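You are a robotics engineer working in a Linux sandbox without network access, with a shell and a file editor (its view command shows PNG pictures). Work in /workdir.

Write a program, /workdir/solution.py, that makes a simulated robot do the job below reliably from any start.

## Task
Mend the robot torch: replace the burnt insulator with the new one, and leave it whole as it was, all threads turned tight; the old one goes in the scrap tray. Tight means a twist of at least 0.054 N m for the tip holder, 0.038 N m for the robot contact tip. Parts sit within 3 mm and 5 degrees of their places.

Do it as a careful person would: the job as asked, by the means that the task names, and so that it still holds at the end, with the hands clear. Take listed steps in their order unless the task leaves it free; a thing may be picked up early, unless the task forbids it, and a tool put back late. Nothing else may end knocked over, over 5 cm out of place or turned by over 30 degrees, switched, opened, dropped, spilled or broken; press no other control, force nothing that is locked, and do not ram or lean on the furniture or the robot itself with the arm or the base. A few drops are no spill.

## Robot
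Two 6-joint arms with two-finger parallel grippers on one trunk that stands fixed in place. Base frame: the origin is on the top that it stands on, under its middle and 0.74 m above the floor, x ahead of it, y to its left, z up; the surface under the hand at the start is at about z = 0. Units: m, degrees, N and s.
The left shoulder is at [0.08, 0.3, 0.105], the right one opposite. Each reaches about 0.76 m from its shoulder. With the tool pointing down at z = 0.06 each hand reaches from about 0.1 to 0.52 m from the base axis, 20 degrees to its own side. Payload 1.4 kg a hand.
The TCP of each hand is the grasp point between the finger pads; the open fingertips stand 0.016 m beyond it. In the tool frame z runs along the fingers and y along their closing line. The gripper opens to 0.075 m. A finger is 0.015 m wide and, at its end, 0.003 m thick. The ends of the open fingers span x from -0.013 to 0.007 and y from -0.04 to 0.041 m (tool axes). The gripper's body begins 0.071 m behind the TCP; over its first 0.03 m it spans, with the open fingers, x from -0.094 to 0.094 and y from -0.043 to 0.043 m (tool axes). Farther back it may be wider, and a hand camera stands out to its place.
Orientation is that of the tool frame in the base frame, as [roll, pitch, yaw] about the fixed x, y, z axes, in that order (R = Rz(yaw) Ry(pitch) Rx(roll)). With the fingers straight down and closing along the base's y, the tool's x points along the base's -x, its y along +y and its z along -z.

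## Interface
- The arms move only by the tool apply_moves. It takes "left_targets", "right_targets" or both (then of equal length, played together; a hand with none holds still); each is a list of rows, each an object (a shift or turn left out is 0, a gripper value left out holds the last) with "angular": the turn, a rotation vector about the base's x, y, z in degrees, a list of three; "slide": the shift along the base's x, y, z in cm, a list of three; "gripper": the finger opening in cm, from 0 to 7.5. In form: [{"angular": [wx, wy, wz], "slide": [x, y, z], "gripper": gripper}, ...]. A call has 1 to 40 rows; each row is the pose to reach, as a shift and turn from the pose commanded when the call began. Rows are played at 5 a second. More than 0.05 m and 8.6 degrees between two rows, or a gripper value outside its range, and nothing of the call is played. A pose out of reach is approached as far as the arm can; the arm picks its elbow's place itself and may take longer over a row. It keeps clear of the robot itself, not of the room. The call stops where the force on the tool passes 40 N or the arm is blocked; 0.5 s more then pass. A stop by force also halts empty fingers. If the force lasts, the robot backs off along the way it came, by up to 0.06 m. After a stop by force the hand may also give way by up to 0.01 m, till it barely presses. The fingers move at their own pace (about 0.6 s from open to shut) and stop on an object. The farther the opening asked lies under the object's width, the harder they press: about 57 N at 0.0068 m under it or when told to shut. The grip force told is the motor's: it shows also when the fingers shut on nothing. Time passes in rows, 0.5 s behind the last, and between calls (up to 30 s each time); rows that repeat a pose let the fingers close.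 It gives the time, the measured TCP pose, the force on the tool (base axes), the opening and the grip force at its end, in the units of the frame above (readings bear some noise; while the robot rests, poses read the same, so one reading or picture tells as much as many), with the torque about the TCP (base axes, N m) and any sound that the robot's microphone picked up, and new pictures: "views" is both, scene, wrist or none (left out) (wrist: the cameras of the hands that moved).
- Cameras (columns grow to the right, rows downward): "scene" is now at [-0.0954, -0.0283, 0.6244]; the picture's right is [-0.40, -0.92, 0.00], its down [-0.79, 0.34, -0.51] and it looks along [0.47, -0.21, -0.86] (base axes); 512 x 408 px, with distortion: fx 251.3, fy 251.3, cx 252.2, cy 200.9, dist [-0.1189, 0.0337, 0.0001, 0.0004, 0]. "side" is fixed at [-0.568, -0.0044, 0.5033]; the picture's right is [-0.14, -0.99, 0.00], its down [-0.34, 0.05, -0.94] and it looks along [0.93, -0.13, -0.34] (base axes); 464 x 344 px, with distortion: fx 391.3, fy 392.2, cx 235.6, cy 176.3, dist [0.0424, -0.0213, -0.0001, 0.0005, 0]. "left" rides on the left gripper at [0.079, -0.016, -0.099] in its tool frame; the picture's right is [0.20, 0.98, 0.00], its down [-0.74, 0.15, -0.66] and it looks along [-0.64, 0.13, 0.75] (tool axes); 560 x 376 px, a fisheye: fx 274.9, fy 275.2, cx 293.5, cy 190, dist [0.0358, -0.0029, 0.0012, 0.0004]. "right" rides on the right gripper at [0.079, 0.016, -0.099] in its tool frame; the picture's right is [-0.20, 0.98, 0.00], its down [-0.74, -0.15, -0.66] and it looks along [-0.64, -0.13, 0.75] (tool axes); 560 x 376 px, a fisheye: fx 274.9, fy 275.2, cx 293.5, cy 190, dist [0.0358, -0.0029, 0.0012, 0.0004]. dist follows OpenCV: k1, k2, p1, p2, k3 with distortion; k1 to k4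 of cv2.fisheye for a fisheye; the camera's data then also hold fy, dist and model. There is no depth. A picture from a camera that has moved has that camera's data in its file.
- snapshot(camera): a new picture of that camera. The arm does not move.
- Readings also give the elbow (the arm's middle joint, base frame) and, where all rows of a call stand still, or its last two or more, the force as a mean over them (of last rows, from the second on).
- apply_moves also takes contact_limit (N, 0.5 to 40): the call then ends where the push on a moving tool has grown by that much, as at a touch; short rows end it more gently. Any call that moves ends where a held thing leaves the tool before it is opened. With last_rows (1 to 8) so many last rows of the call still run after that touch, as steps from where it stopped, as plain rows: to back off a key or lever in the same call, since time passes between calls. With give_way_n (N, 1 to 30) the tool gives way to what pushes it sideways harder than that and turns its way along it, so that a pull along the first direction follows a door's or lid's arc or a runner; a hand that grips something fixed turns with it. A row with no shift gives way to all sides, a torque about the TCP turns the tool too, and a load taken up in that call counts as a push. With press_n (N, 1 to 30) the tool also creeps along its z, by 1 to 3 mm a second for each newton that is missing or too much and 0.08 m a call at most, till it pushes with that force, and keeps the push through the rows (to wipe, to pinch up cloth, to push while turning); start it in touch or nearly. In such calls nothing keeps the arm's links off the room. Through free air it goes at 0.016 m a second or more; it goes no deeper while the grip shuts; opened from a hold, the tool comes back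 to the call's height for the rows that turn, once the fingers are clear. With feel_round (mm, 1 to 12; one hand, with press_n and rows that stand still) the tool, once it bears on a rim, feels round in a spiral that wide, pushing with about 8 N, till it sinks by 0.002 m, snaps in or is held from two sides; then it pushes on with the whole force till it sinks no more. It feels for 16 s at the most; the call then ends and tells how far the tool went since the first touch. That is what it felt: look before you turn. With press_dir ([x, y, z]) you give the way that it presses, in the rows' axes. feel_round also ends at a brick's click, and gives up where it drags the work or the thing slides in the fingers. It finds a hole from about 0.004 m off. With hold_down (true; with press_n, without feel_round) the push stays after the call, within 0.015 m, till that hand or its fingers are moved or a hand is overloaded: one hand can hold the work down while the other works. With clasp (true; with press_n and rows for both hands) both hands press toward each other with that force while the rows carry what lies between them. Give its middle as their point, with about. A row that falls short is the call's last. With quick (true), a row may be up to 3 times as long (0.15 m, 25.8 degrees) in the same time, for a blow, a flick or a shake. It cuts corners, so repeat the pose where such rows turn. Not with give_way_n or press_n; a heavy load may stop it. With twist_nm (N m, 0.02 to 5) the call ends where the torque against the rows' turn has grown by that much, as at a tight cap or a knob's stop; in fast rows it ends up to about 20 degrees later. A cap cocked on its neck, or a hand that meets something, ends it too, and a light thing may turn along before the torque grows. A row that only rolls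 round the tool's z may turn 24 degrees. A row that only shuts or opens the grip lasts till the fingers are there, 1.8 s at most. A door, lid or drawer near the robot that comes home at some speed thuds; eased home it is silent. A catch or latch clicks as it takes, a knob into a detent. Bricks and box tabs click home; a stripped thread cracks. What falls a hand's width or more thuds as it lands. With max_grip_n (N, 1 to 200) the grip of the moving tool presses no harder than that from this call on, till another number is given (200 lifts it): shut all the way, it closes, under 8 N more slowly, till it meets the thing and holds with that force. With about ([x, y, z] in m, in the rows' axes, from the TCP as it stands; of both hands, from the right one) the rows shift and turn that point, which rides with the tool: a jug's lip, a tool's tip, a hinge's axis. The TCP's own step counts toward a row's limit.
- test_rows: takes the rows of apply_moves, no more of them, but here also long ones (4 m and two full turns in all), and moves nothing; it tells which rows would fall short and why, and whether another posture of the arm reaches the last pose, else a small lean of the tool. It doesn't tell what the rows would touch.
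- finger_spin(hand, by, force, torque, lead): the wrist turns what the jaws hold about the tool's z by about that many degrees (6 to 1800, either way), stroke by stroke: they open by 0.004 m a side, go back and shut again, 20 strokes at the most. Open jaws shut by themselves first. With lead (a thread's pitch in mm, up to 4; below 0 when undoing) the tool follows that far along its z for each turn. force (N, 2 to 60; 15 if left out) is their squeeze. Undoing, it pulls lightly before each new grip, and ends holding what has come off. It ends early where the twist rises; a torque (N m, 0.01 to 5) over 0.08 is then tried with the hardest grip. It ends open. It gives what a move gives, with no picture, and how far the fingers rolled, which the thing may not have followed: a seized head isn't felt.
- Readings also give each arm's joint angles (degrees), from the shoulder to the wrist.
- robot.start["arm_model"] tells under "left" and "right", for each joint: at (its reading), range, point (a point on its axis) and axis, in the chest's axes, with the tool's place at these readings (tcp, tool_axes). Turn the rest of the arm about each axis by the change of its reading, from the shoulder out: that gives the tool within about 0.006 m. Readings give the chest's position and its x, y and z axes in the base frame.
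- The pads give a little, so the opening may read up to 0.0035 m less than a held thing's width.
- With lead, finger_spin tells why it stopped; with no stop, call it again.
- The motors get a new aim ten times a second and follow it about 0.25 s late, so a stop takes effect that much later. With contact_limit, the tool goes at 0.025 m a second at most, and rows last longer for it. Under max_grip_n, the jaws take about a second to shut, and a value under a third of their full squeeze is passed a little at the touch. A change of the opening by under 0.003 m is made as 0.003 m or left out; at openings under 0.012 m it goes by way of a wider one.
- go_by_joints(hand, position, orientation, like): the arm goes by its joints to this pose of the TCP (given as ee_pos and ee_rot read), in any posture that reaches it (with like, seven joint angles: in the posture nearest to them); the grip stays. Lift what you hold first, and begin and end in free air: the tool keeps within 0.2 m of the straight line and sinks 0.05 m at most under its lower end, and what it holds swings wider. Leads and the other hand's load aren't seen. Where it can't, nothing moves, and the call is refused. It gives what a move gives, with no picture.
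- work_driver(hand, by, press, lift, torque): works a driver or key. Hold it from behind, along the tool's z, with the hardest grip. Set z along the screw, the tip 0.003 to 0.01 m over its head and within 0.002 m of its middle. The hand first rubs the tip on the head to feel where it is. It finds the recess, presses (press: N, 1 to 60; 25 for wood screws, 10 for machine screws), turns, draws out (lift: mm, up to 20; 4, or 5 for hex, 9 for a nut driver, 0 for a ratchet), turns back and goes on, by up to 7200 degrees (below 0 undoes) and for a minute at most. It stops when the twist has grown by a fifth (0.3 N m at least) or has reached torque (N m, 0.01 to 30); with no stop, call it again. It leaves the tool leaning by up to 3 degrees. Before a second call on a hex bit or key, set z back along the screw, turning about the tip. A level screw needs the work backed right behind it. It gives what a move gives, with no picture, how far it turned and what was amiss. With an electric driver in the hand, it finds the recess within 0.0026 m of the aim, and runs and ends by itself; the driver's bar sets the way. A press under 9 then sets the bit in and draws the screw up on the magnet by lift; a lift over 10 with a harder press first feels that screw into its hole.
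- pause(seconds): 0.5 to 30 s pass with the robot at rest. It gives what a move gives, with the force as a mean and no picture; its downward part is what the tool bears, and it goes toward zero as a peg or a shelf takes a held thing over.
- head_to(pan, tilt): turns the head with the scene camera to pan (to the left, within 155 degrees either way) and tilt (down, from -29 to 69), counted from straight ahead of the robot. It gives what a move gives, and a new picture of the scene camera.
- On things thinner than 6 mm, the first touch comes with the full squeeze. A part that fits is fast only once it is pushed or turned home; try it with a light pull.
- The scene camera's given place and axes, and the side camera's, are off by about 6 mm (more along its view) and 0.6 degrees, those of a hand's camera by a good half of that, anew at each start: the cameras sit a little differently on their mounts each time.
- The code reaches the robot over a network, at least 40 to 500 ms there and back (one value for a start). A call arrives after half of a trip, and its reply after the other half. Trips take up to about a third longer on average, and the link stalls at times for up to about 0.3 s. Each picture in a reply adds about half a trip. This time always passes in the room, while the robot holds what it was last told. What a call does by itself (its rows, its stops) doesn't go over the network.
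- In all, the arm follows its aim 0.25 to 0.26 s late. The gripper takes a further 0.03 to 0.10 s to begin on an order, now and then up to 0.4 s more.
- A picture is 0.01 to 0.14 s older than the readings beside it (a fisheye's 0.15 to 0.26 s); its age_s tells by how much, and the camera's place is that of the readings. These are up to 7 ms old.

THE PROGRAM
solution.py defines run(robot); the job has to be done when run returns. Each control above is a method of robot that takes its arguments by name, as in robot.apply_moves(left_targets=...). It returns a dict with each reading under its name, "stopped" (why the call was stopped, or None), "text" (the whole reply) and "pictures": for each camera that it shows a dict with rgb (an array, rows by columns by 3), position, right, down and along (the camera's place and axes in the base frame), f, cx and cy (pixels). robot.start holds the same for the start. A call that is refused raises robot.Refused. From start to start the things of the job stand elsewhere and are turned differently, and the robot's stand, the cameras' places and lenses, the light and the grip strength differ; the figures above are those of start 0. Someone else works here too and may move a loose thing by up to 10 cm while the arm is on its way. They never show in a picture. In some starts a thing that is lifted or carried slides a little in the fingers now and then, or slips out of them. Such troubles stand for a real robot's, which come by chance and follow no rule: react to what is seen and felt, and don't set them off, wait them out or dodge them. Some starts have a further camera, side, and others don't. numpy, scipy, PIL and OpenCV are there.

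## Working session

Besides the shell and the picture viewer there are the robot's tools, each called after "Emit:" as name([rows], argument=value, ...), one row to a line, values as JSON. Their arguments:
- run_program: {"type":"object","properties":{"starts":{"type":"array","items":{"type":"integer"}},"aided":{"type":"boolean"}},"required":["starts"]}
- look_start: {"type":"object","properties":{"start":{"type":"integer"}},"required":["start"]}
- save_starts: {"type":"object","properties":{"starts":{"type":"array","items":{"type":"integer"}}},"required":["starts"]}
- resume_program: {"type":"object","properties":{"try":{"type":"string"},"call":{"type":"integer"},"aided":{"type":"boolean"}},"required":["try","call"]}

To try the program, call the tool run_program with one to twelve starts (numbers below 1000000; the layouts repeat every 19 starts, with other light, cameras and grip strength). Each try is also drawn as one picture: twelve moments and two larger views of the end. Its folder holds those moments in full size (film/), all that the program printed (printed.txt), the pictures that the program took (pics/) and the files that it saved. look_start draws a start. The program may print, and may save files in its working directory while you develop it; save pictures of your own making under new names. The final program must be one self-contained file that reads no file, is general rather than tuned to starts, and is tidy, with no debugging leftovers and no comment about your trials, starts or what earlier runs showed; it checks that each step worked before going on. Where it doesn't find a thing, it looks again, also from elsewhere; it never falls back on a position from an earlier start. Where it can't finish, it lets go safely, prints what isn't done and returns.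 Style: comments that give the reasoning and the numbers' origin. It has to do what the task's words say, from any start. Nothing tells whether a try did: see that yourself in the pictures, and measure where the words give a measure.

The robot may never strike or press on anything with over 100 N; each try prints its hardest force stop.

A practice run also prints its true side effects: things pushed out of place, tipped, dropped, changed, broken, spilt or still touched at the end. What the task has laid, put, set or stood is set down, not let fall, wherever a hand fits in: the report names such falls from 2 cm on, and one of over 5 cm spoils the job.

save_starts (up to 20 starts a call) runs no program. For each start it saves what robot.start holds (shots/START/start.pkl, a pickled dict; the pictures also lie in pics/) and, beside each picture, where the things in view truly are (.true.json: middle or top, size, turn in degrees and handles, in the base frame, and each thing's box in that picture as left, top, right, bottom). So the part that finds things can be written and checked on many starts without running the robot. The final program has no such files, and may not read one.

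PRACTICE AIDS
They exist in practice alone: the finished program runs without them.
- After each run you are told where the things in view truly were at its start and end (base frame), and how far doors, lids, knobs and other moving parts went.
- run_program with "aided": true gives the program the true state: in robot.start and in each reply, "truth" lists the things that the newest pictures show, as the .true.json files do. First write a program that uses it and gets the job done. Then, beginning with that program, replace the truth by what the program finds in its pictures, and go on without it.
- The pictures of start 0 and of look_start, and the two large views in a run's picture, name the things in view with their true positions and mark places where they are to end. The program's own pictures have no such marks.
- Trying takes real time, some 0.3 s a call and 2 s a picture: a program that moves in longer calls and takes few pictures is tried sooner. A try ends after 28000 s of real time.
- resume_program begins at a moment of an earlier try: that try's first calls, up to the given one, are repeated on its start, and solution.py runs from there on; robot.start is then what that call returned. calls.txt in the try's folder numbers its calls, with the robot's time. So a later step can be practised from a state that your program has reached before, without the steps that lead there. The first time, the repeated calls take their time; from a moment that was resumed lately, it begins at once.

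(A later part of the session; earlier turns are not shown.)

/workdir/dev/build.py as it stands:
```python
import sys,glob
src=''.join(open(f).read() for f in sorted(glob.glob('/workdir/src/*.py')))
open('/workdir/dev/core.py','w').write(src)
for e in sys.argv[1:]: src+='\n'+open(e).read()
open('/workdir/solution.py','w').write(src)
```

```bash
cd /workdir; sed -n 400,800p src/g_job.py
```

```text
        return self.held_foot()[2] - foot[2]

    def take(self, part, views):
        """Grip a part and lift it clear of what it rests on."""
        if part is HOLDER and self.screwed:
            self.unscrew()
        self.reach_for(part, views)
        foot, on_torch, yaw = self.feet[part], self.on_torch(part), self.hand.yaw()
        self.close_on(part)
        if on_torch:
            # The arm is about 1 N/mm stiff. The nozzle's catch lets go at 17 N; all else is loose, or held by 2 N.
            pull = 0.035 if part is NOZZLE else 0.01
            if self.bring(foot + pull * UP, yaw, free=False) < -0.6 * pull:
                self.bring(foot, yaw, free=False)
                self.let_go(foot)
                self.screwed |= part is HOLDER
                raise Astray(f"the {part.name} did not come off")
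            self.bring(at_height(foot, max(part.over + 0.007, foot[2] + pull)), yaw, 0.007, free=False)
        else:
            self.step_back(0.022)
        self.check_hold()

    # ------------------------------------------------------------ leaving

    def let_go(self, foot):
        hold, self.hold = self.hold, None
        self.hand.grip(hold.part.across + self.SPREAD)
        self.note(hold.part, foot, UP if hold.tilt < 45 else self.hand.pose()[1] @ hold.axis)

    def stand_down(self, spot, yaw):
        """Lower the held part till it bears on something (the arm stays behind its aim), and let go of it."""
        rest = spot + self.hold.part.radius * np.sin(np.radians(self.hold.tilt)) * UP
        self.bring(rest + 5 * MM * UP, yaw, 0.005)
        self.check_hold()
        for depth in np.arange(2, 21, 3) * MM:
            if self.bring(rest - depth * UP, yaw, 0.002, free=False) > 1.5 * MM:
                break
        self.let_go(at_height(self.held_foot(), spot[2] if self.hold.tilt < 45 else rest[2]))

    def free_spot(self):
        """A bare place and a yaw to stand the held part, near the torch but out of the way of all later moves."""
        hold, base = self.hold, self.hand.chain.foot
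        grid = np.array([base + r * heading(self.outward(self.torch) + a)
                         for r in np.arange(0.17, 0.37, 0.012) for a in np.arange(-75, 76, 3)])
        others = [self.tray, self.torch, np.zeros(3)] + [f for part, f in self.feet.items() if not self.on_torch(part)]
        # The hand reaches 0.11 m out from what it holds; 5 cm of bare table is room for the fingers.
        bare = self.room.gaps(grid)
        merit = np.minimum(beside(grid, others), 0.135) + 2 * np.minimum(bare, 0.05) - 0.1 * beside(grid, self.torch)
        if hold.tilt > 0:
            merit -= np.abs(beside(grid, base) - 0.24)  # here the wrist can lean both ways for another try
        tried = [np.zeros(3)]
        for k in np.argsort(-merit):
            if bare[k] > 0.03 and beside(grid[k], tried) > 0.015:
                tried.append(grid[k])
                room, yaw = self.best_yaw(hold, grid[k], 0.04, ())
                if hold.part is DIFFUSER:
                    room = min(room, self.best_yaw(Hold.planned(HOLDER, 6), grid[k] + self.NEST * UP, 0.03, ())[0])
                if room > 0.006:
                    return grid[k], yaw
        raise Trouble(f"there is no free place for the {hold.part.name}")

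    def park(self):
        """Stand the held part on the table."""
        part = self.hold.part
        spot, yaw = self.free_spot()
        # Short of the place, the camera sees past the part whether it is still bare.
        self.travel(*self.hold.pose(spot + 0.04 * UP - 0.025 * heading(yaw), yaw))
        self.room.add_views([self.check_hold()])
        if self.room.gaps(spot[None])[0] < 0.025:
            raise Astray(f"the place for the {part.name} is taken")
        self.bring(spot + 0.025 * UP, yaw, 0.015)
        self.stand_down(spot, yaw)
        self.check_standing(part, 0.0)

    def check_standing(self, part, z):
        self.step_back(0.025)
        foot = sight([self.look()], part, at_height(self.feet[part], z), 8 * MM)
        if foot is None:
            raise Astray(f"the {part.name} is not standing")
        self.note(part, at_height(foot, z))

    def insert(self, axis, mouth, rest, yaw):
        """Feed the held part over or into an edge at height `mouth`, and press it down to `rest` with a few newtons.

        Where it lands on the edge, it is lifted and tried again, at places that spiral out like a
        sunflower's seeds. The soft arm gives outward as it presses, so they start 0.8 mm inward.
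        """
        for attempt in range(16):
            spot = axis - 0.8 * MM * heading(yaw) + 0.65 * MM * np.sqrt(attempt) * heading(yaw + 42.5 + 137.5 * attempt)
            above = at_height(spot, mouth + 3 * MM)
            self.bring(above, yaw, 0.005, free=not attempt)
            if attempt % 3 == 1:
                self.check_hold()
            self.hand.settle(*self.hold.pose(above, yaw), self.hold.foot)
            if self.bring(at_height(spot, mouth - 5.5 * MM), yaw, 0.0015, free=False) < 3 * MM:
                break
        else:
            self.hold.sound = False
            raise Astray(f"the {self.hold.part.name} did not go in")
        axis = (axis + self.held_foot()) / 2
        for press in (2.5 * MM, 6 * MM):
            if self.bring(at_height(axis, rest - press), yaw, free=False) < press + 0.7 * MM:
                break
        self.ease_off(yaw)

    def ease_off(self, yaw):
        """Take the push off the held part, so that the arm doesn't spring when the fingers open, and let go."""
        foot = self.held_foot()
        self.bring(foot - 1.5 * MM * UP, yaw, 0.01, free=False)
        self.let_go(foot)

    def nest(self):
        """Stand the held holder in the parked diffuser, whose bore takes its thread with 2 mm to spare."""
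        self.locate(DIFFUSER)
        foot = self.feet[DIFFUSER]
        room, yaw = self.best_yaw(self.hold, foot + self.NEST * UP, 0.03, (DIFFUSER,))
        if room < 0 or self.hold.tilt > 0 or not self.stands(DIFFUSER):
            return self.park()  # it can just stand by itself
        mouth = foot[2] + DIFFUSER.height
        self.travel(*self.hold.pose(at_height(foot, mouth + 0.014), yaw))
        self.check_hold()
        self.insert(foot, mouth, foot[2] + self.NEST, yaw)
        self.check_standing(HOLDER, foot[2] + self.NEST)

    def put_aside(self):
        return self.nest() if self.hold.part is HOLDER else self.park()

    def put_on(self):
        """Put the held part on the torch; the holder comes to rest on its thread."""
        part = self.hold.part
        rest = part.seat + (self.FREE if part is HOLDER else 0.0)
        yaw = self.best_yaw(self.hold, at_height(self.torch, rest), part.over + 0.008 - rest, ("torch",))[1]
        self.travel(*self.hold.pose(at_height(self.torch, part.over + 0.009), yaw))
        self.check_hold()
        if part.over > part.mouth:
            above = at_height(self.torch, part.over + 0.004)
            self.bring(above, yaw)
            self.hand.settle(*self.hold.pose(above, yaw), self.hold.foot, 1.2 * MM)
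        self.insert(self.torch, part.mouth, rest, yaw)
        self.note(part, at_height(self.torch, max(self.feet[part][2], rest)))
        for _ in range(3 if part is NOZZLE else 1):
            if part is NOZZLE:
                self.push_nozzle()
            self.step_back(0.02)
            if self.sits(part, rest):
                return
        raise Astray(f"the {part.name} is not down on its seat")

    def push_nozzle(self):
        """Grip the nozzle anew, with the fingers upright so that it doesn't jam, and push it through its catch."""
        self.reach_for(NOZZLE, to_carry=False)
        yaw = self.hand.yaw()
        self.close_on(NOZZLE)
        # It snaps in when the aim lies 17 to 24 mm below it, at about 15 N.
        for press in np.array([10, 17, 24, 30]) * MM:
            high = self.bring(at_height(self.torch, NOZZLE.seat - press), yaw, free=False) - press
            if high < 0.7 * MM and press > 0.02:
                break
        self.ease_off(yaw)
        self.note(NOZZLE, at_height(self.torch, NOZZLE.seat))

    def find_tray(self):
        """The middle of the tray's floor, from a close picture."""
        places = itertools.chain([self.tray], (p for view in self.look_around(self.tray)
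                                               for p in blobs(view, "yellow", 0.012, TRAY_AREA)))
        for place in itertools.islice(places, 8):
            for _ in range(3):
                view = self.look_at(at_height(place, 0.01), 0.12)
                if view is None:
                    break
                yellow = looked_up(view, colours(view)["yellow"], self.room.cells + 0.012 * UP).astype(np.uint8)
                depth = distance_transform_edt(cv2.morphologyEx(yellow, cv2.MORPH_CLOSE, np.ones((5, 5)))) * Room.CELL
                if depth.max() < 0.015:
                    break
                middle = self.room.cells[depth > 0.8 * depth.max()].mean(0)
                shift, place = beside(middle, place), middle
                if depth.max() > 0.032 and shift < 0.04:
                    self.room.add_views([view])
                    return at_height(place, TRAY_FLOOR)
        raise Trouble("the tray was not found")

    def scrap(self):
        """Set the burnt insulator down in the middle of the tray."""
        self.tray = self.find_tray()
        # The map counts the tray as solid, so the hand's room is judged with the part on its rim.
        merit, yaw = self.best_yaw(self.hold, self.tray + 0.03 * UP, 0.017, ())
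        if merit == -np.inf:
            raise Astray("the tray is out of reach with this hold")
        self.travel(*self.hold.pose(self.tray + 0.045 * UP, yaw))
        if not in_tray(self.check_hold(), self.tray):
            raise Astray("the tray has been moved")
        self.stand_down(self.tray, yaw)
        self.check_standing(BURNT, TRAY_FLOOR)

    # ------------------------------------------------------------ the threads

    def arc(self, hold, z0, z1, yaw0, yaw1):
        """Joint angles that turn the hand about the torch's axis, with the held foot going from z0 to z1."""
        f = np.linspace(0, 1, int(abs(yaw1 - yaw0) / 7.5) + 2)[1:]
        poses = [hold.pose(at_height(self.torch, z0 + k * (z1 - z0)), yaw0 + k * (yaw1 - yaw0)) for k in f]
        path = self.hand.joints_for(*(np.array(a) for a in zip(*poses)), margin=0.0)
        if not np.isfinite(path).all():
            raise Trouble("the wrist cannot turn that far")
        return path

    def present_yaw(self):
        out = self.outward(self.torch)
        return out + wrap(self.hand.yaw() - out)

    def straddle(self, hold, z, yaw):
        """Bring the open fingers down round the holder on the torch."""
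        p, R = hold.pose(at_height(self.torch, z), yaw)
        self.travel(p + 0.015 * UP, R, opening=HEXAGON + self.SPREAD)
        self.hand.move(p, R, 0.005, contact_limit=10)

    def regrip(self, hold, z, yaw, squeeze):
        """Open just clear of the hexagon's corners, turn to a yaw, and shut again."""
        if self.hand.width < HEXAGON + 6 * MM:
            self.hand.grip(HEXAGON + 10 * MM)
        self.hand.follow(self.arc(hold, z, z, self.present_yaw(), yaw))
        self.hand.grip(0.0, squeeze)
        if not 0.01 < self.hand.width < 0.021:
            raise Trouble("the fingers did not close on the tip holder")

    def stroke_ends(self):
        """Two yaws on the flats, half a turn apart, about the arm's own direction."""
        low = self.outward(self.torch) - 120
        low += (self.flats - low) % 60
        return low, low + 180

    def unscrew(self):
        """Turn the holder out of its thread, tip and all: three turns, and half a one to spare."""
        hand, z, out = self.hand, self.feet[HOLDER][2], self.outward(self.torch)
        self.straddle(ON_HEXAGON, z, out + 20)
        # The fingers shut 2 mm further on the flats than on the corners; three light grips tell where the flats are.
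        wave = 0.0
        for yaw in out + np.array([20, 0, -20]):
            self.regrip(ON_HEXAGON, z, yaw, 8)
            wave -= hand.width * np.exp(6j * np.radians(yaw))
        self.flats = np.degrees(np.angle(wave)) / 6
        low, high = self.stroke_ends()
        for _ in range(7):
            self.regrip(ON_HEXAGON, z, low, 25)
            z0, z = z, min(z + self.PITCH / 2, HOLDER.seat + self.FREE)
            hand.follow(self.arc(ON_HEXAGON, z0, z, low, high), free=False)
        hand.grip(HEXAGON + self.SPREAD)
        self.screwed = False
        self.note(HOLDER, at_height(self.torch, z))

    def twist(self, hold, z, lag, most):
        """Turn clockwise in small steps till the wrist stays `lag` degrees behind its aim. Returns whether it did.

        The wrist's angle is a far finer gauge than its torque reading: 0.14 N m a degree beyond 0.45 of friction.
        """
        hand, start = self.hand, self.present_yaw()
        for yaw in np.arange(start - 3, start - most, -3):
            q = self.arc(hold, z, z, yaw, yaw)[-1]
            hand.send([q + hand.sag + np.sign(q - hand.q) * Hand.FRICTION * [1, 1, 1, 1, 1, 0]] * 2)
            if abs(hand.aim[5] - hand.sag[5] - hand.q[5]) > lag:
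                hand.follow([hand.q], free=False)
                return True
        return False

    def screw_in(self):
        """Put the held holder in and turn it home."""
        hand, z, turned, tight = self.hand, HOLDER.seat + self.FREE, 0.0, False
        self.put_on()
        self.screwed = True
        self.straddle(ON_HEXAGON, z, self.stroke_ends()[1])
        for _ in range(16):
            low, high = self.stroke_ends()
            self.regrip(ON_HEXAGON, z, high, 25)
            # The loose holder turns its flats to the fingers (they read 15.7 mm), unless these meet its corners (17.8).
            if hand.width > HEXAGON:
                self.flats += 30
                continue
            z0, z = z, max(z - self.PITCH / 2, HOLDER.seat)
            press = 2.5 * MM if turned < 300 else 0.0  # a light push makes the thread catch
            snug = hand.follow(self.arc(ON_HEXAGON, z0 - press, z - press, high, low), free=False, twist_nm=0.05)
            self.flats = self.present_yaw()
            turned += high - self.flats
            if snug:
                # The last stretch takes 0.1 N m and ends at a hard stop. 2.3 degrees are 0.26 N m; twice that does no harm.
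                self.regrip(ON_HEXAGON, z, self.stroke_ends()[1], 40)
                tight = self.twist(ON_HEXAGON, z, 2.3, 60)
                self.flats = self.present_yaw()
                if tight:
                    break
        hand.grip(HEXAGON + self.SPREAD)
        self.step_back(0.033)
        if not (self.sits(HOLDER, HOLDER.seat) and tight and turned > 700):
            raise Astray("the tip holder did not come tight on its seat")

    def tighten_tip(self):
        """The tip was never undone; a twist of about 0.09 N m on it makes sure that it is tight."""
        yaw = self.outward(self.torch) + 40
        self.straddle(ON_TIP, HOLDER.seat, yaw)
        for _ in range(8):
            self.regrip(ON_TIP, HOLDER.seat, yaw, 40)
            tight = self.twist(ON_TIP, HOLDER.seat, 1.1, 80)
            self.hand.grip(HEXAGON + self.SPREAD)
            if tight:
                return
        raise Trouble("the contact tip did not come tight")

    # ------------------------------------------------------------ the whole

    def shift(self, part, leave):
        """Take a part and leave it somewhere. Whatever goes astray, the step goes on from how things then stand."""
        for _ in range(14):
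            try:
                if self.hold is None:
                    views = [] if self.on_torch(part) else self.locate(part)
                    if part is BURNT and views and in_tray(views[-1], self.feet[part]):
                        return
                    if part is HOLDER and not self.stands(part):
                        # It will need the diffuser to stand in, and may have knocked that over.
                        self.locate(DIFFUSER)
                        if not self.stands(DIFFUSER):
                            self.shift(DIFFUSER, self.put_aside)
                            continue
                    self.take(part, views)
                if leave == self.put_aside or (self.delivers(self.hold) and (self.hold.sound or part is BURNT)):
                    return leave()
                self.put_aside()  # to take it anew with a better hold
            except Astray as trouble:
                print(f"Trying again: {trouble}.")
        raise Trouble(f"the {part.name} kept going astray")

    def steps(self):
        return [("find the torch and the parts", self.survey),
                ("take off the nozzle", lambda: self.shift(NOZZLE, self.put_aside)),
                ("take off the diffuser", lambda: self.shift(DIFFUSER, self.put_aside)),
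                ("unscrew the tip holder", lambda: self.shift(HOLDER, self.put_aside)),
                ("put the burnt insulator in the tray", lambda: self.shift(BURNT, self.scrap)),
                ("fit the new insulator", lambda: self.shift(FRESH, self.put_on)),
                ("screw in the tip holder", lambda: self.shift(HOLDER, self.screw_in)),
                ("tighten the contact tip", self.tighten_tip),
                ("fit the diffuser", lambda: self.shift(DIFFUSER, self.put_on)),
                ("push on the nozzle", lambda: self.shift(NOZZLE, self.put_on))]

    def withdraw(self):
        """Set down what the hand holds, and raise it clear."""
        for _ in range(3):
            if self.hold is not None:
                try:
                    self.put_aside()
                except Trouble as trouble:
                    print(f"While letting go: {trouble}.")
        if self.hand is not None and self.hold is None:
            self.hand.grip(min(self.hand.width + self.SPREAD, 0.075))
            self.step_back(max(0.19 - self.hand.pose()[0][2], 0.0))


def run(robot):
    job = Job(robot)
    steps = job.steps()
    try:
        while steps:
            steps[0][1]()
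            steps.pop(0)
        print("The torch is mended.")
    except (Trouble, robot.Refused) as trouble:
        print(f"Stopped: {trouble}. Not done: {'; '.join(name for name, _ in steps)}.")
    try:
        job.withdraw()
    except (Trouble, robot.Refused) as trouble:
        print(f"The hand could not be cleared: {trouble}.")
```

```bash
cd /workdir; cat src/d_shape.py src/e_room.py
```

```text
# ---------------------------------------------------------------- round parts in pictures

class Shape:
    """A round part's edges, in mm from its foot: flanks (z0, r0, z1, r1) and rims (z, r, kind).

    Of a top or bottom rim the arc on the part's outline counts, of a seam the near arc, and of a
    bore the whole circle at the end that faces the eye, unless that is seen almost edge on.
    """

    TOP, BOTTOM, SEAM, BORE = range(4)

    def __init__(self, flanks=(), rims=()):
        self.flanks = np.zeros((0, 3))  # height, radius, slope
        for z0, r0, z1, r1 in flanks:
            f = np.linspace(0, 1, int((z1 - z0) / 2) + 3)[1:-1, None]
            slope = (r1 - r0) / (z1 - z0)
            self.flanks = np.vstack([self.flanks, [z0 * MM, r0 * MM, slope] + f * [z1 - z0, r1 - r0, 0] * MM])
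        self.rims = np.array([(z * MM, r * MM, np.radians(a), kind) for z, r, kind in rims
                              for a in (range(0, 360, 15) if kind == self.BORE else range(-70, 71, 14))])

    def edges(self, eye, foot, axis):
        """Points on the edges as seen from `eye`, and the edges' directions there."""
        height = (eye - foot) @ axis
        toward = eye - foot - height * axis
        x = unit(toward)
        y = np.cross(axis, x)
        z, r, slope = np.tile(self.flanks, (2, 1)).T
        # A flank's outline is where its normal stands square to the line of sight.
        graze = np.arccos(np.clip((r - slope * (z - height)) / max(norm(toward), 1e-6), -1, 1))
        edge_on = np.abs(height - self.rims[:, 0] / 2) < 0.4 * norm(toward)
        rim_z, rim_r, rim_angle, kind = self.rims[~(edge_on & (self.rims[:, 3] == self.BORE))].T
        far = kind == np.where(height > rim_z, self.TOP, self.BOTTOM)
        rim_z = np.where((kind == self.BORE) & (height < rim_z / 2), 0.0, rim_z)
        angle = np.r_[graze * np.repeat([-1, 1], len(self.flanks)), rim_angle + np.pi * far][:, None]
        out, around = np.cos(angle) * x + np.sin(angle) * y, np.cos(angle) * y - np.sin(angle) * x
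        points = foot + np.r_[z, rim_z][:, None] * axis + np.r_[r, rim_r][:, None] * out
        return points, np.vstack([axis + slope[:, None] * out[:len(z)], around[len(z):]])

    def outline(self, view, foot, axis):
        """Points on the edges, their pixels, and the edges' normals in the picture."""
        points, along = self.edges(view.p, foot, axis)
        pixels = view.pixels(points)
        along = unit(view.pixels(points + 1e-4 * along) - pixels)
        return points, pixels, np.c_[along[:, 1], -along[:, 0]]


def tones(view):
    """The picture as lightness and two colour differences, scaled so that exposure matters little."""
    if not hasattr(view, "tones"):
        rgb = cv2.GaussianBlur(view.rgb.astype(np.float32), (0, 0), 0.6)
        r, g, b = np.moveaxis(rgb / np.percentile(rgb[::4, ::4].mean(2), 75), 2, 0)
        view.tones = np.dstack([(r + g + b) / 3, r - g, 0.7 * ((r + g) / 2 - b)]).astype(np.float32)
    return view.tones


def gradients(view):
    if not hasattr(view, "gradients"):
        soft = cv2.GaussianBlur(tones(view), (0, 0), 1.0)
        view.gradients = cv2.Sobel(soft, cv2.CV_32F, 1, 0) / 8, cv2.Sobel(soft, cv2.CV_32F, 0, 1) / 8
    return view.gradients


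def unhidden(view, pixels):
    """Which pixels lie in the picture and clear of the hand."""
    u, v = np.clip(np.round(pixels), 0, np.array(view.rgb.shape[1::-1]) - 1).astype(int).T
    return view.shows(pixels) & ~view.hidden[v, u].T


def find_edges(view, pixels, normals, reach):
    """The strongest edge within `reach` of each pixel, along its normal: offsets and strengths."""
    offsets = np.arange(-reach - 2, reach + 2.01, 0.25)
    along = np.c_[-normals[:, 1], normals[:, 0]]
    line = pixels[:, None] + offsets[:, None] * normals[:, None]
    profile = sum(sample(tones(view), line + k * along[:, None]) for k in (-1, 0, 1)) / 3
    rise = np.linalg.norm(4 * gaussian_filter1d(profile, 2, axis=1, order=1), axis=2)[:, 8:-8]
    shift, strength = peak(rise, offsets[8:-8])
    return shift, np.where(np.abs(shift) < reach - 0.2, strength, 0.0)


def search_shape(views, shape, foot, shifts, axis=UP):
    """How well the pictures' edges agree with the shape at each of the shifted places."""
    total, count = np.zeros(len(shifts)), np.zeros(len(shifts))
    for view in views:
        gx, gy = gradients(view)
        points, _, normals = shape.outline(view, foot, axis)
        nx, ny = normals.T[:, :, None]
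        pixels = view.pixels(points + shifts[:, None])
        seen = unhidden(view, pixels)
        u, v = np.moveaxis(np.where(seen[..., None], np.round(pixels), 0).astype(int), 2, 0)
        across = np.linalg.norm(gx[v, u] * nx + gy[v, u] * ny, axis=2)
        lengthwise = np.linalg.norm(gy[v, u] * nx - gx[v, u] * ny, axis=2)
        total += (np.clip(across - lengthwise, -0.02, 0.05) * seen).sum(1)
        count += seen.sum(1)
    return total / (count + 20) / 0.05


def fit_shape(views, shape, foot, axis, pivot, shift, tilt):
    """Fit a shape to the pictures' edges, from a pose that is known to about `shift` and `tilt`.

    `shift` is in mm along x, y and z, at the height `pivot` on the axis; `tilt` is in degrees.
    Returns foot, axis, and the share of the visible outline that was found on an edge.
    """
    spread, x = np.array([*shift, tilt, tilt, tilt], float), np.zeros(6)

    def placed():
        new = turn(x[3:]) @ axis
        return foot + x[:3] * MM + (axis - new) * pivot, new

    for reach in (4, 3, 2, 2, 1.5):
        H, g, found, shown = np.diag(spread ** -2), -x / spread ** 2, 0, 0
        for view in views:
            points, pixels, normals = shape.outline(view, *placed())
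            offset, strength = find_edges(view, pixels, normals, reach)
            arms = points - foot - x[:3] * MM - axis * pivot
            J = slopes(lambda y: (view.pixels(points + y[:3] * MM + np.cross(np.radians(y[3:]), arms)) * normals).sum(1),
                       np.zeros(6), 1e-3)[1]
            seen = unhidden(view, pixels)
            # Neighbouring samples err alike, so each counts as good to a pixel rather than to a third of one.
            weight = seen * np.clip(strength / 0.05 - 0.3, 0, 1) / (1 + (offset / (reach / 3)) ** 2)
            H += J.T @ (J * weight[:, None])
            g += J.T @ (offset * weight)
            found, shown = found + (seen & (strength > 0.02) & (np.abs(offset) < 1)).sum(), shown + seen.sum()
        x += np.linalg.solve(H, g)
    return *placed(), found / (shown + 5)


# ---------------------------------------------------------------- the things

class Part:
    """A round part of the torch. Lengths are given in mm, from pictures of the parts, and kept in m.

    `band` is the stretch of it that has its colour, `seat` the height of its foot on the whole torch,
    `mouth` that of the edge that it must pass on its way there and `over` the top of what it goes onto.
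    The fingertips hold it `pinch` above its foot, where it is `across` wide, with `squeeze` newtons;
    when it lies, they take it `lying_pinch` from its foot. Let go within `steady` degrees of upright,
    it comes to stand (a little over half the angle at which it tips).
    """

    def __init__(self, name, colour, shape, squeeze, steady, **lengths):
        self.name, self.colour, self.shape, self.squeeze, self.steady = name, colour, shape, squeeze, steady
        for key, length in lengths.items():
            setattr(self, key, np.multiply(length, MM))


def ring_shape(height):
    return Shape([(0, 10, height, 10)], [(height, 10, Shape.TOP), (height, 6.5, Shape.BORE), (0, 10, Shape.BOTTOM)])


INSULATOR = dict(radius=10, height=12, band=(1, 11), seat=70, mouth=82, over=82, pinch=3, lying_pinch=6, across=20)
BURNT = Part("burnt insulator", "dark", ring_shape(12), 25, 35, **INSULATOR)
FRESH = Part("new insulator", "red", ring_shape(12), 25, 35, **INSULATOR)
DIFFUSER = Part("diffuser", "white", ring_shape(18), 25, 28,
                radius=10, height=18, band=(1, 17), seat=94, mouth=134, over=140, pinch=4, lying_pinch=9, across=20)
NOZZLE = Part("nozzle", "copper",
              Shape([(1, 13.35, 6, 13.35), (11, 14, 20, 14), (25, 13.35, 62, 13.35), (66, 13.35, 94, 10.2)],
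                    [(94, 10.2, Shape.TOP), (0, 13.35, Shape.BOTTOM)]), 50, 9,
              radius=14, height=94, band=(8, 80), seat=48, mouth=112, over=140, pinch=44, lying_pinch=58, across=26.7)
# The tip stays in its holder: 9 mm of thread, a hexagon 17 across and 12 high, a neck, and the tip from 40 up.
# It is carried by the neck, where it can slide a long way before it leaves the fingers.
HOLDER = Part("tip holder", "copper",
              Shape([(24, 6.1, 38, 6.1), (41, 6, 59, 6), (61, 5.7, 67, 3.4)],
                    [(67, 3.4, Shape.TOP), (40, 6.05, Shape.SEAM)]), 45, 5,
              radius=10, height=67, band=(42, 64), seat=73, mouth=82, over=82, pinch=25, lying_pinch=52, across=12.2)
HEXAGON = 17 * MM
TRAY_AREA, TRAY_FLOOR = 0.011, 0.004


def colours(view):
    """Masks of a picture's colours, judged against the grey table top so that the light drops out."""
    if not hasattr(view, "colours"):
        rgb = cv2.GaussianBlur(view.rgb.astype(np.float32), (0, 0), 0.8) + 1
        h, w = rgb.shape[:2]
        grid = np.dstack(np.meshgrid(np.arange(w), np.arange(h)))
        free = view.shows(grid, 0) & ~view.hidden
        level = np.log(rgb)
        tint = level[..., [0, 2]] - level[..., 1:2]
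        spots = view.on_plane(grid[::4, ::4], 0.0)
        table = (free & (np.abs(tint).max(2) < 0.16) & (rgb[..., 1] > 45))[::4, ::4]
        table &= np.linalg.norm(spots - [0.25, 0.0, 0.0], axis=2) < 0.55
        grey = np.median(level[::4, ::4][table], 0) if table.sum() > 20 else np.log([110.0] * 3)
        r, g, b = np.moveaxis(level - grey, 2, 0)
        hue, rich, light = np.degrees(np.arctan2(g - b, r - g)), np.hypot(r - g, g - b), np.exp(g)
        # Measured hues: insulator 11, nozzle and tip 42 to 46, brass 70, tray 78; their richness is 0.65 and more.
        masks = {"red": (np.abs(hue) < 26) & (rich > 0.5) & (r > -1.2),
                 "copper": (hue > 28) & (hue < 57) & (rich > 0.52) & (r > -1.2),
                 "yellow": (hue > 68) & (hue < 95) & (rich > 0.9) & (r > -0.4),
                 "white": (light > 1.15 * cv2.blur(light, (41, 41))) & (light > 0.7) & (rich < 0.35),
                 "pale": (light > 0.62) & (rich < 0.35),
                 "dark": (light < 0.55) & (rich < 0.5) & (r > g),
                 "table": (rich < 0.11) & (light > 0.58) & (light < 1.45)}
        view.colours = {name: mask & free for name, mask in masks.items()}
        view.colours["seen"] = free
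    return view.colours


def looked_up(view, mask, points):
    """The mask's value at the pixels of points; False outside the picture."""
    pixels = view.pixels(points)
    inside = view.shows(pixels, 1) & ((points - view.p) @ view.R[:, 2] > 0.5 * np.linalg.norm(points - view.p, axis=-1))
    u, v = np.moveaxis(np.where(inside[..., None], np.round(pixels), 0).astype(int), -1, 0)
    return mask[v, u] & inside


def blobs(view, colour, z, area):
    """Patches of a colour with about this area (m2), lying on the table or in the tray: their places at height z.

    The best come first. The ground round them tells the real parts from those printed on the leaflet.
    """
    masks = colours(view)
    _, _, stats, middles = cv2.connectedComponentsWithStats(masks[colour].astype(np.uint8))
    around = np.array([heading(a) * r for a in range(0, 360, 15) for r in np.sqrt(area) + np.array([0.01, 0.025, 0.04])])
    found = []
    for pixels, middle in zip(stats[1:, cv2.CC_STAT_AREA], middles[1:]):
        point = view.on_plane(middle, z)
        size = pixels * (norm(point - view.p) / view.focal[0]) ** 2 / area
        if 0.15 < size < 3 and norm(point[:2]) < 0.8:
            ring = at_height(point, 0.0) + around
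            ground = masks["table"] | (masks["yellow"] & (colour != "yellow"))
            bare = looked_up(view, ground, ring).sum() / (looked_up(view, masks["seen"], ring).sum() + 5)
            if bare > 0.2:
                found.append((min(size, 1 / size) * min(bare, 0.5), point))
    return [point for _, point in sorted(found, key=lambda f: -f[0])]


def square_of_shifts(half, step):
    line = np.arange(-half, half + step / 2, step)
    return np.array([(x, y, 0.0) for x in line for y in line])


def part_blobs(view, part, z):
    """Where a part may have the middle of its colour, if that is at height z."""
    return blobs(view, part.colour, z, 2 * part.radius * max(np.ptp(part.band) * 0.8, 2 * part.radius))


def coloured(view, part, foot, axis=UP):
    """The share of the part's visible middle that has its colour, for one foot or for rows of them."""
    toward = unit(np.cross(axis, np.cross(view.p - np.atleast_2d(foot).mean(0), axis)))
    line = np.linspace(*part.band, 9)[:, None] * axis
    points = foot[..., None, :] + np.vstack([line + turn(axis * a) @ toward * part.across * 0.35 for a in (-30, 30)])
    masks = colours(view)
    colour = "pale" if part.colour == "white" else part.colour  # white is grey in the hand's shadow
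    return looked_up(view, masks[colour], points).sum(-1) / (looked_up(view, masks["seen"], points).sum(-1) + 1)


def best_place(view, part, foot, shifts, axis=UP):
    """(score, foot) of the shifted place where outline and colour agree best with the picture."""
    score = search_shape([view], part.shape, foot, shifts, axis) + 0.5 * coloured(view, part, foot + shifts, axis)
    return score.max(), foot + shifts[score.argmax()]


def refit(views, part, foot, axis, shift, tilt=0.01):
    """fit_shape for a part; where the colour is wrong, none of the outline counts."""
    foot, axis, share = fit_shape(views, part.shape, foot, axis, part.pinch, shift, tilt)
    return foot, axis, share * (np.mean([coloured(view, part, foot, axis) for view in views]) > 0.3)


def sight(views, part, foot, half):
    """The foot of a part that stands upright within `half` of there, at that height; None if it doesn't."""
    shifts = square_of_shifts(half, max(0.7 * MM, half / 20))
    foot = foot + shifts[search_shape(views, part.shape, foot, shifts).argmax()]
    foot, _, share = refit(views, part, foot, UP, (3, 3, 0.6))
    return foot if share > 0.5 else None


def find_pose(views, part, point, floor):
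    """(foot, axis) of a part whose colour shows at this point in the last view; None if it isn't there.

    It may stand on the level `floor`, or lie on the table in any direction. The other views then
    tell how far it is from the camera, since it may have come to rest on something.
    """
    view, shifts = views[-1], square_of_shifts(0.012 + part.height / 10, 1.3 * MM)

    def guess(axis, z):
        foot = view.on_plane(view.pixels(point), z) - axis * part.band.mean()
        return *best_place(view, part, foot, shifts, axis), axis

    def fitted(_, foot, axis):
        nearer = np.arange(-12, 30)[:, None] * MM * unit(view.p - foot - axis * part.band.mean())
        foot = foot + nearer[search_shape(views, part.shape, foot, nearer, axis).argmax()]
        return refit(views, part, foot, axis, (3, 3, 3), 0.01 if axis is UP else 5)

    poses = [fitted(*guess(UP, floor + part.band.mean()))]
    if poses[0][2] < 0.72:
        # Steps that move the part's ends by about 2 mm.
        lying = [guess(heading(a), part.across / 2) for a in np.arange(0, 360, min(15, 0.3 / part.height))]
        poses += [fitted(*g) for g in sorted(lying, key=lambda g: -g[0])[:6]]
    foot, axis, share = max(poses, key=lambda pose: pose[2])
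    return (foot, axis) if share > 0.45 else None


def in_tray(view, point):
    """Whether the picture shows the tray's yellow all round a point."""
    circle = point + np.array([0.022 * heading(a) for a in range(0, 360, 20)])
    seen = looked_up(view, colours(view)["seen"] & ~view.carried, circle)
    return looked_up(view, colours(view)["yellow"], circle)[seen].sum() > 0.7 * seen.sum()


def intersect(sightings, z):
    """The foot that best suits (view, foot) pairs and a height known to 0.7 mm.

    The first joint's play shifts each view by about 0.8 mm. The last view is that of the arm as
    it stands, so it counts most.
    """
    H = np.outer(UP, UP) / 0.7 ** 2
    g = H @ UP * z
    for k, (view, foot) in enumerate(sightings):
        ray = unit(foot - view.p)
        across = (np.eye(3) - np.outer(ray, ray)) / (0.25 if k == len(sightings) - 1 else 0.8) ** 2
        H, g = H + across, g + across @ foot
    return np.linalg.solve(H, g)


def silhouette(view, feet, axis, radius, height):
    """A mask of a cylinder in a picture, or of the hull of several."""
    out = unit(np.cross(axis, [0.3, 0.9, 0.1]))
    circle = turn(np.arange(0, 360, 30.0)[:, None] * axis) @ out * radius
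    points = np.vstack([foot + axis * z + circle for foot in np.atleast_2d(feet) for z in (0, height)])
    mask = np.zeros(view.rgb.shape[:2], np.uint8)
    if ((points - view.p) @ view.R[:, 2]).min() > 0.01:
        cv2.fillConvexPoly(mask, cv2.convexHull(np.round(view.pixels(points)).astype(np.int32)), 1)
    return mask > 0


def beside(points, feet):
    """Each point's level distance from the nearest of one or more feet."""
    return np.min([np.linalg.norm((points - foot)[..., :2], axis=-1) for foot in np.atleast_2d(feet)], 0)


class Room:
    """What the hand must keep clear of: upright posts, points on tall things, and a map of the bare table."""

    CELL = 4 * MM
    CORNER = np.array([-0.2, -0.8])
    LOW = 0.027  # whatever covers the table is taken to be as high as the tray,
    CLAMP, CLAMP_REACH = 0.05, 0.125  # but near the torch as high as its clamp

    def __init__(self):
        self.cells = np.dstack([*np.meshgrid(np.arange(260.0), np.arange(400.0), indexing="ij"), np.zeros((260, 400))])
        self.cells[..., :2] = self.CORNER + self.cells[..., :2] * self.CELL
        self.bare = np.zeros((260, 400), bool)
        self.posts = {}  # name: (foot, radius, top); a lying part has a row of feet
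        self.cloud = None
        self.to_low = self.to_clamp = np.zeros((260, 400))

    def add_points(self, points):
        """Keep the calibration's points that lie on something tall, such as the leaflet. Lone ones are mismatches."""
        points = points[(points[:, 2] > 0.06) & (beside(points, self.posts["torch"][0]) > 0.07)]
        if len(points) > 2:
            points = points[cKDTree(points).query(points, 3)[0][:, 2] < 0.03]
        self.cloud = cKDTree(points) if len(points) else None

    def add_views(self, views, found=None):
        """Where these pictures show the table steeply enough, it is bare if one of them says so.

        What hides behind a post stays as it was known, except round the post of a part just `found`,
        which earlier pictures will have put on the map as clutter.
        """
        if found is not None:
            self.bare |= beside(self.cells, self.posts[found][0]) < found.radius + 0.012
        seen, bare = np.zeros_like(self.bare), np.zeros_like(self.bare)
        for view in views:
            masks = colours(view)
            grain = np.ones((7, 7) if view.fisheye else (5, 5), np.uint8)
            # Thin grey strips are the torch's steel, not the table.
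            table = cv2.morphologyEx(masks["table"].astype(np.uint8), cv2.MORPH_OPEN, grain) > 0
            behind = ~masks["seen"] | view.carried
            for feet, radius, top in self.posts.values():
                behind |= silhouette(view, feet * [1, 1, 0], UP, radius + 4 * MM, top + 4 * MM) & ~table
            behind = cv2.dilate(behind.astype(np.uint8), grain) > 0
            steep = beside(self.cells, view.p) < 2 * view.p[2]
            seen |= steep & looked_up(view, ~behind, self.cells)
            bare |= steep & looked_up(view, table, self.cells)
        covered = cv2.morphologyEx((seen & ~bare).astype(np.uint8), cv2.MORPH_OPEN, np.ones((2, 2), np.uint8)) > 0
        self.bare = np.where(seen | bare, ~covered, self.bare)
        near = beside(self.cells, self.posts["torch"][0]) < self.CLAMP_REACH
        self.to_low = distance_transform_edt(self.bare) * self.CELL
        self.to_clamp = distance_transform_edt(self.bare | ~near) * self.CELL

    def on_map(self, values, points):
        return sample(values, ((points[..., :2] - self.CORNER) / self.CELL)[..., ::-1])

    def gaps(self, points, ignore=()):
        """Each point's distance from the nearest thing; 0 inside it."""
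        above = lambda top: np.maximum(points[..., 2] - top, 0)
        gap = np.minimum(np.hypot(self.on_map(self.to_low, points), above(self.LOW)),
                         np.hypot(self.on_map(self.to_clamp, points), above(self.CLAMP)))
        for name, (feet, radius, top) in self.posts.items():
            if name not in ignore:
                gap = np.minimum(gap, np.hypot(np.maximum(beside(points, feet) - radius, 0), above(top)))
        if self.cloud is not None:
            gap = np.minimum(gap, np.maximum(self.cloud.query(points, distance_upper_bound=0.1)[0] - 0.02, 0))
        return gap


def hand_points(opening):
    """Points all over the hand, in its frame: fingers that widen to their rail, the body and the camera's bracket."""
    points = []
    for z in (16, 8, 0, -10, -20, -30, -42, -54):
        back, thick = np.interp(z, (-54, -38, 16), (-92, -56, -7)), np.interp(z, (-54, -12, 16), (25, 8, 3))
        points += [(x, side * (opening / MM / 2 + y), z) for x in np.linspace(back, 7, int((7 - back) / 15) + 2)
                   for side in (-1, 1) for y in (0, thick)]
    points += [(x, y, -66) for x in np.linspace(-94, 94, 13) for y in np.linspace(-52, 52, 8)]
    points += [(x, y, z) for x in (-94, -45, 0, 50, 105) for y in (-52, -17, 17, 52) for z in (-95, -130)]
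    return np.array(points) * MM
```

```bash
cd /workdir; python3 dev/build.py dev/x.py && python3 -c "import solution" && echo ok
```

```text
ok
```

Emit:
run_program(starts=[0,8,10,12,13,17,3307,4512,7013,8888,23456,123457], aided=true)

```text
start 0: the program ran to its end; ended at 839 s after 324 calls; force stops 0; side effects: none; picture: runs/023_start0/film.png
truly, at the start (base frame, m): new insulator middle [0.179, -0.199, 0.006], turned -111.0 degrees; robot contact tip middle [0.299, -0.182, 0.123], turned -45.0 degrees; long gas nozzle middle [0.299, -0.182, 0.095], turned -45.0 degrees; scrap top [0.372, -0.351, 0.004], turned -22.0 degrees; scrap tray middle [0.372, -0.351, 0.013], turned -22.0 degrees; magnifying glass middle [0.204, 0.43, 0.009], turned -20.0 degrees; parts block middle [0.179, 0.026, 0.009], turned -72.0 degrees; leaflet middle [0.558, -0.009, 0.133], turned -56.0 degrees
truly, at the end (base frame, m): new insulator middle [0.299, -0.182, 0.076], turned 172.0 degrees; robot contact tip middle [0.299, -0.182, 0.123], turned 136.0 degrees; long gas nozzle middle [0.299, -0.182, 0.095], turned -46.0 degrees; burnt insulator middle [0.369, -0.35, 0.01], turned -82.0 degrees; scrap top [0.372, -0.351, 0.004], turned -22.0 degrees; magnifying glass middle [0.204, 0.43, 0.009], turned -20.0 degrees; scrap tray middle [0.372, -0.351, 0.013], turned -22.0 degrees; parts block middle [0.179, 0.026, 0.009], turned -72.0 degrees; leaflet middle [0.558, -0.009, 0.133], turned -56.0 degrees
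The torch is mended.

start 8: the program did not end by itself; ended at 337 s after 151 calls; force stops 0; side effects: rt insulator is still touched; picture: runs/023_start8/film.png
truly, at the start (base frame, m): new insulator middle [0.28, 0.241, 0.006], turned -105.0 degrees; robot contact tip middle [0.313, 0.196, 0.123], turned -135.0 degrees; long gas nozzle middle [0.313, 0.196, 0.095], turned -135.0 degrees; scrap top [0.147, 0.137, 0.004], turned -112.0 degrees; parts block middle [0.484, 0.141, 0.009], turned -134.0 degrees; scrap tray middle [0.147, 0.137, 0.013], turned -112.0 degrees; leaflet middle [0.528, -0.051, 0.133], turned -137.0 degrees
truly, at the end (base frame, m): new insulator middle [0.313, 0.195, 0.1], turned -68.0 degrees; gas diffuser middle [0.339, 0.063, 0.009], turned -137.0 degrees; tip holder middle [0.336, 0.064, 0.029], turned 29.0 degrees; robot contact tip middle [0.336, 0.064, 0.058], turned 29.0 degrees; long gas nozzle middle [0.428, 0.268, 0.047], turned -132.0 degrees; burnt insulator middle [0.148, 0.146, 0.01], turned -175.0 degrees; scrap top [0.147, 0.137, 0.004], turned -112.0 degrees; scrap tray middle [0.147, 0.137, 0.013], turned -112.0 degrees; parts block middle [0.484, 0.141, 0.009], turned -134.0 degrees; leaflet middle [0.528, -0.051, 0.133], turned -137.0 degrees

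start 10: the simulator could not run this start; take another

start 12: the program ran to its end; ended at 944 s after 312 calls; force stops 0; side effects: rt nozzle is still touched; picture: runs/023_start12/film.png
truly, at the start (base frame, m): new insulator middle [0.334, 0.405, 0.006], turned -100.0 degrees; robot contact tip middle [0.384, 0.267, 0.123], turned -135.0 degrees; long gas nozzle middle [0.384, 0.267, 0.095], turned -135.0 degrees; scrap top [0.128, 0.102, 0.004], turned -168.0 degrees; scrap tray middle [0.128, 0.102, 0.013], turned -168.0 degrees; parts block middle [0.552, 0.334, 0.009], turned -152.0 degrees; leaflet middle [0.677, 0.117, 0.133], turned -125.0 degrees
truly, at the end (base frame, m): new insulator middle [0.384, 0.267, 0.076], turned -130.0 degrees; gas diffuser middle [0.383, 0.267, 0.103], turned -108.0 degrees; robot contact tip middle [0.384, 0.267, 0.123], turned 41.0 degrees; long gas nozzle middle [0.285, 0.457, 0.028], turned 124.0 degrees; burnt insulator middle [0.128, 0.101, 0.01], turned 157.0 degrees; scrap top [0.128, 0.102, 0.004], turned -168.0 degrees; parts block middle [0.552, 0.334, 0.009], turned -152.0 degrees; scrap tray middle [0.128, 0.102, 0.013], turned -168.0 degrees; leaflet middle [0.677, 0.117, 0.133], turned -125.0 degrees
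Trying again: the nozzle has slid in the fingers.
Trying again: the nozzle left the fingers.
Trying again: the place for the nozzle is taken.
Trying again: the place for the nozzle is taken.
Trying again: the nozzle left the fingers.
Trying again: there is no clear way for the hand.
Trying again: there is no clear way for the hand.
Trying again: there is no clear way for the hand.
Trying again: there is no clear way for the hand.
Trying again: there is no clear way for the hand.
Trying again: there is no clear way for the hand.
Trying again: there is no clear way for the hand.
Trying again: there is no clear way for the hand.
Trying again: there is no clear way for the hand.
Stopped: the nozzle kept going astray. Not done: push on the nozzle.
While letting go: there is no clear way for the hand.
While letting go: there is no clear way for the hand.
While letting go: there is no clear way for the hand.

start 13: the program ran to its end; ended at 1180 s after 449 calls; force stops 0; side effects: none; picture: runs/023_start13/film.png
truly, at the start (base frame, m): new insulator middle [0.057, -0.077, 0.006], turned 28.0 degrees; robot contact tip middle [0.228, -0.111, 0.123], turned -45.0 degrees; long gas nozzle middle [0.228, -0.111, 0.095], turned -45.0 degrees; scrap top [0.352, -0.304, 0.004], turned -77.0 degrees; scrap tray middle [0.352, -0.304, 0.013], turned -77.0 degrees; magnifying glass middle [0.133, 0.501, 0.009], turned -20.0 degrees; leaflet middle [0.477, 0.03, 0.133], turned -64.0 degrees; parts block middle [0.165, 0.014, 0.009], turned -24.0 degrees
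truly, at the end (base frame, m): new insulator middle [0.228, -0.111, 0.076], turned 61.0 degrees; robot contact tip middle [0.228, -0.111, 0.123], turned 80.0 degrees; long gas nozzle middle [0.228, -0.111, 0.095], turned -45.0 degrees; burnt insulator middle [0.351, -0.3, 0.01], turned -95.0 degrees; scrap top [0.352, -0.304, 0.004], turned -77.0 degrees; parts block middle [0.165, 0.014, 0.009], turned -24.0 degrees; magnifying glass middle [0.133, 0.501, 0.009], turned -20.0 degrees; leaflet middle [0.477, 0.03, 0.133], turned -64.0 degrees; scrap tray middle [0.352, -0.304, 0.013], turned -77.0 degrees
Trying again: the tip holder did not come tight on its seat.
The torch is mended.

start 17: the program ran to its end; ended at 985 s after 330 calls; force stops 0; side effects: none; picture: runs/023_start17/film.png
truly, at the start (base frame, m): new insulator middle [0.321, -0.26, 0.006], turned 57.0 degrees; robot contact tip middle [0.334, -0.217, 0.123], turned -45.0 degrees; long gas nozzle middle [0.334, -0.217, 0.095], turned -45.0 degrees; scrap top [0.536, -0.404, 0.004], turned -67.0 degrees; magnifying glass middle [0.239, 0.395, 0.009], turned -20.0 degrees; scrap tray middle [0.536, -0.404, 0.013], turned -67.0 degrees; parts block middle [0.293, -0.079, 0.009], turned -15.0 degrees; leaflet middle [0.574, -0.08, 0.133], turned -50.0 degrees
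truly, at the end (base frame, m): new insulator middle [0.334, -0.217, 0.076], turned 18.0 degrees; robot contact tip middle [0.334, -0.217, 0.123], turned 135.0 degrees; long gas nozzle middle [0.335, -0.217, 0.095], turned -90.0 degrees; burnt insulator middle [0.537, -0.392, 0.01], turned -73.0 degrees; scrap top [0.536, -0.404, 0.004], turned -67.0 degrees; magnifying glass middle [0.239, 0.395, 0.009], turned -20.0 degrees; parts block middle [0.293, -0.079, 0.009], turned -15.0 degrees; leaflet middle [0.574, -0.08, 0.133], turned -50.0 degrees; scrap tray middle [0.536, -0.404, 0.013], turned -67.0 degrees
Trying again: the nozzle has slid in the fingers.
Trying again: the nozzle has slid in the fingers.
Trying again: the nozzle has slid in the fingers.
The torch is mended.

start 3307: the program ran to its end; ended at 728 s after 302 calls; force stops 0; side effects: none; picture: runs/023_start3307/film.png
truly, at the start (base frame, m): new insulator middle [0.298, 0.248, 0.006], turned 111.0 degrees; robot contact tip middle [0.384, 0.267, 0.123], turned -135.0 degrees; long gas nozzle middle [0.384, 0.267, 0.095], turned -135.0 degrees; scrap top [0.215, 0.157, 0.004], turned -137.0 degrees; scrap tray middle [0.215, 0.157, 0.013], turned -137.0 degrees; leaflet middle [0.654, 0.124, 0.133], turned -155.0 degrees
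truly, at the end (base frame, m): new insulator middle [0.384, 0.267, 0.076], turned 148.0 degrees; robot contact tip middle [0.384, 0.267, 0.123], turned -20.0 degrees; long gas nozzle middle [0.384, 0.266, 0.095], turned -94.0 degrees; burnt insulator middle [0.217, 0.155, 0.01], turned -168.0 degrees; scrap top [0.215, 0.157, 0.004], turned -137.0 degrees; scrap tray middle [0.215, 0.157, 0.013], turned -137.0 degrees; parts block middle [0.585, 0.391, 0.009], turned -101.0 degrees; leaflet middle [0.654, 0.124, 0.133], turned -155.0 degrees
Trying again: the nozzle has slid in the fingers.
The torch is mended.

start 4512: the simulator could not run this start; take another

start 7013: the program ran to its end; ended at 839 s after 285 calls; force stops 0; side effects: none; picture: runs/023_start7013/film.png
truly, at the start (base frame, m): new insulator middle [0.194, -0.192, 0.006], turned 143.0 degrees; robot contact tip middle [0.299, -0.182, 0.123], turned -45.0 degrees; long gas nozzle middle [0.299, -0.182, 0.095], turned -45.0 degrees; scrap top [0.46, -0.398, 0.004], turned -47.0 degrees; scrap tray middle [0.46, -0.398, 0.013], turned -47.0 degrees; leaflet middle [0.554, -0.094, 0.133], turned -55.0 degrees; magnifying glass middle [0.204, 0.43, 0.009], turned -20.0 degrees; parts block middle [0.192, -0.055, 0.009], turned -22.0 degrees
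truly, at the end (base frame, m): new insulator middle [0.299, -0.182, 0.076], turned 70.0 degrees; robot contact tip middle [0.299, -0.182, 0.123], turned -165.0 degrees; long gas nozzle middle [0.299, -0.182, 0.095], turned -90.0 degrees; burnt insulator middle [0.454, -0.386, 0.01], turned -85.0 degrees; scrap top [0.46, -0.398, 0.004], turned -47.0 degrees; parts block middle [0.192, -0.055, 0.009], turned -22.0 degrees; leaflet middle [0.554, -0.094, 0.133], turned -55.0 degrees; magnifying glass middle [0.204, 0.43, 0.009], turned -20.0 degrees; scrap tray middle [0.46, -0.398, 0.013], turned -47.0 degrees
The torch is mended.

start 8888: the program ran to its end; ended at 750 s after 290 calls; force stops 0; side effects: none; picture: runs/023_start8888/film.png
truly, at the start (base frame, m): new insulator middle [0.186, -0.187, 0.006], turned -27.0 degrees; robot contact tip middle [0.299, -0.182, 0.123], turned -45.0 degrees; long gas nozzle middle [0.299, -0.182, 0.095], turned -45.0 degrees; scrap top [0.371, -0.414, 0.004], turned -50.0 degrees; scrap tray middle [0.371, -0.414, 0.013], turned -50.0 degrees; magnifying glass middle [0.204, 0.43, 0.009], turned -20.0 degrees; leaflet middle [0.514, 0.048, 0.133], turned -36.0 degrees; parts block middle [0.177, -0.032, 0.009], turned -81.0 degrees
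truly, at the end (base frame, m): new insulator middle [0.299, -0.182, 0.076], turned -105.0 degrees; robot contact tip middle [0.299, -0.182, 0.123], turned 134.0 degrees; long gas nozzle middle [0.299, -0.182, 0.095], turned -45.0 degrees; burnt insulator middle [0.367, -0.409, 0.01], turned -91.0 degrees; scrap top [0.371, -0.414, 0.004], turned -50.0 degrees; magnifying glass middle [0.204, 0.43, 0.009], turned -20.0 degrees; parts block middle [0.177, -0.032, 0.009], turned -81.0 degrees; scrap tray middle [0.371, -0.414, 0.013], turned -50.0 degrees; leaflet middle [0.514, 0.048, 0.133], turned -36.0 degrees
The torch is mended.

start 23456: the program ran to its end; ended at 763 s after 278 calls; force stops 0; side effects: none; picture: runs/023_start23456/film.png
truly, at the start (base frame, m): new insulator middle [0.267, -0.253, 0.006], turned -152.0 degrees; robot contact tip middle [0.334, -0.217, 0.123], turned -45.0 degrees; long gas nozzle middle [0.334, -0.217, 0.095], turned -45.0 degrees; magnifying glass middle [0.239, 0.395, 0.009], turned -20.0 degrees; scrap tray middle [0.54, -0.396, 0.013], turned -30.0 degrees; leaflet middle [0.621, -0.15, 0.133], turned -33.0 degrees; parts block middle [0.143, -0.082, 0.009], turned -32.0 degrees
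truly, at the end (base frame, m): new insulator middle [0.334, -0.217, 0.076], turned -86.0 degrees; robot contact tip middle [0.334, -0.217, 0.123], turned 133.0 degrees; long gas nozzle middle [0.334, -0.217, 0.095], turned -45.0 degrees; burnt insulator middle [0.538, -0.387, 0.01], turned -76.0 degrees; scrap top [0.54, -0.396, 0.004], turned -30.0 degrees; magnifying glass middle [0.239, 0.395, 0.009], turned -20.0 degrees; parts block middle [0.143, -0.082, 0.009], turned -32.0 degrees; leaflet middle [0.621, -0.15, 0.133], turned -33.0 degrees; scrap tray middle [0.54, -0.396, 0.013], turned -30.0 degrees
The torch is mended.

start 123457: the simulator could not run this start; take another
```

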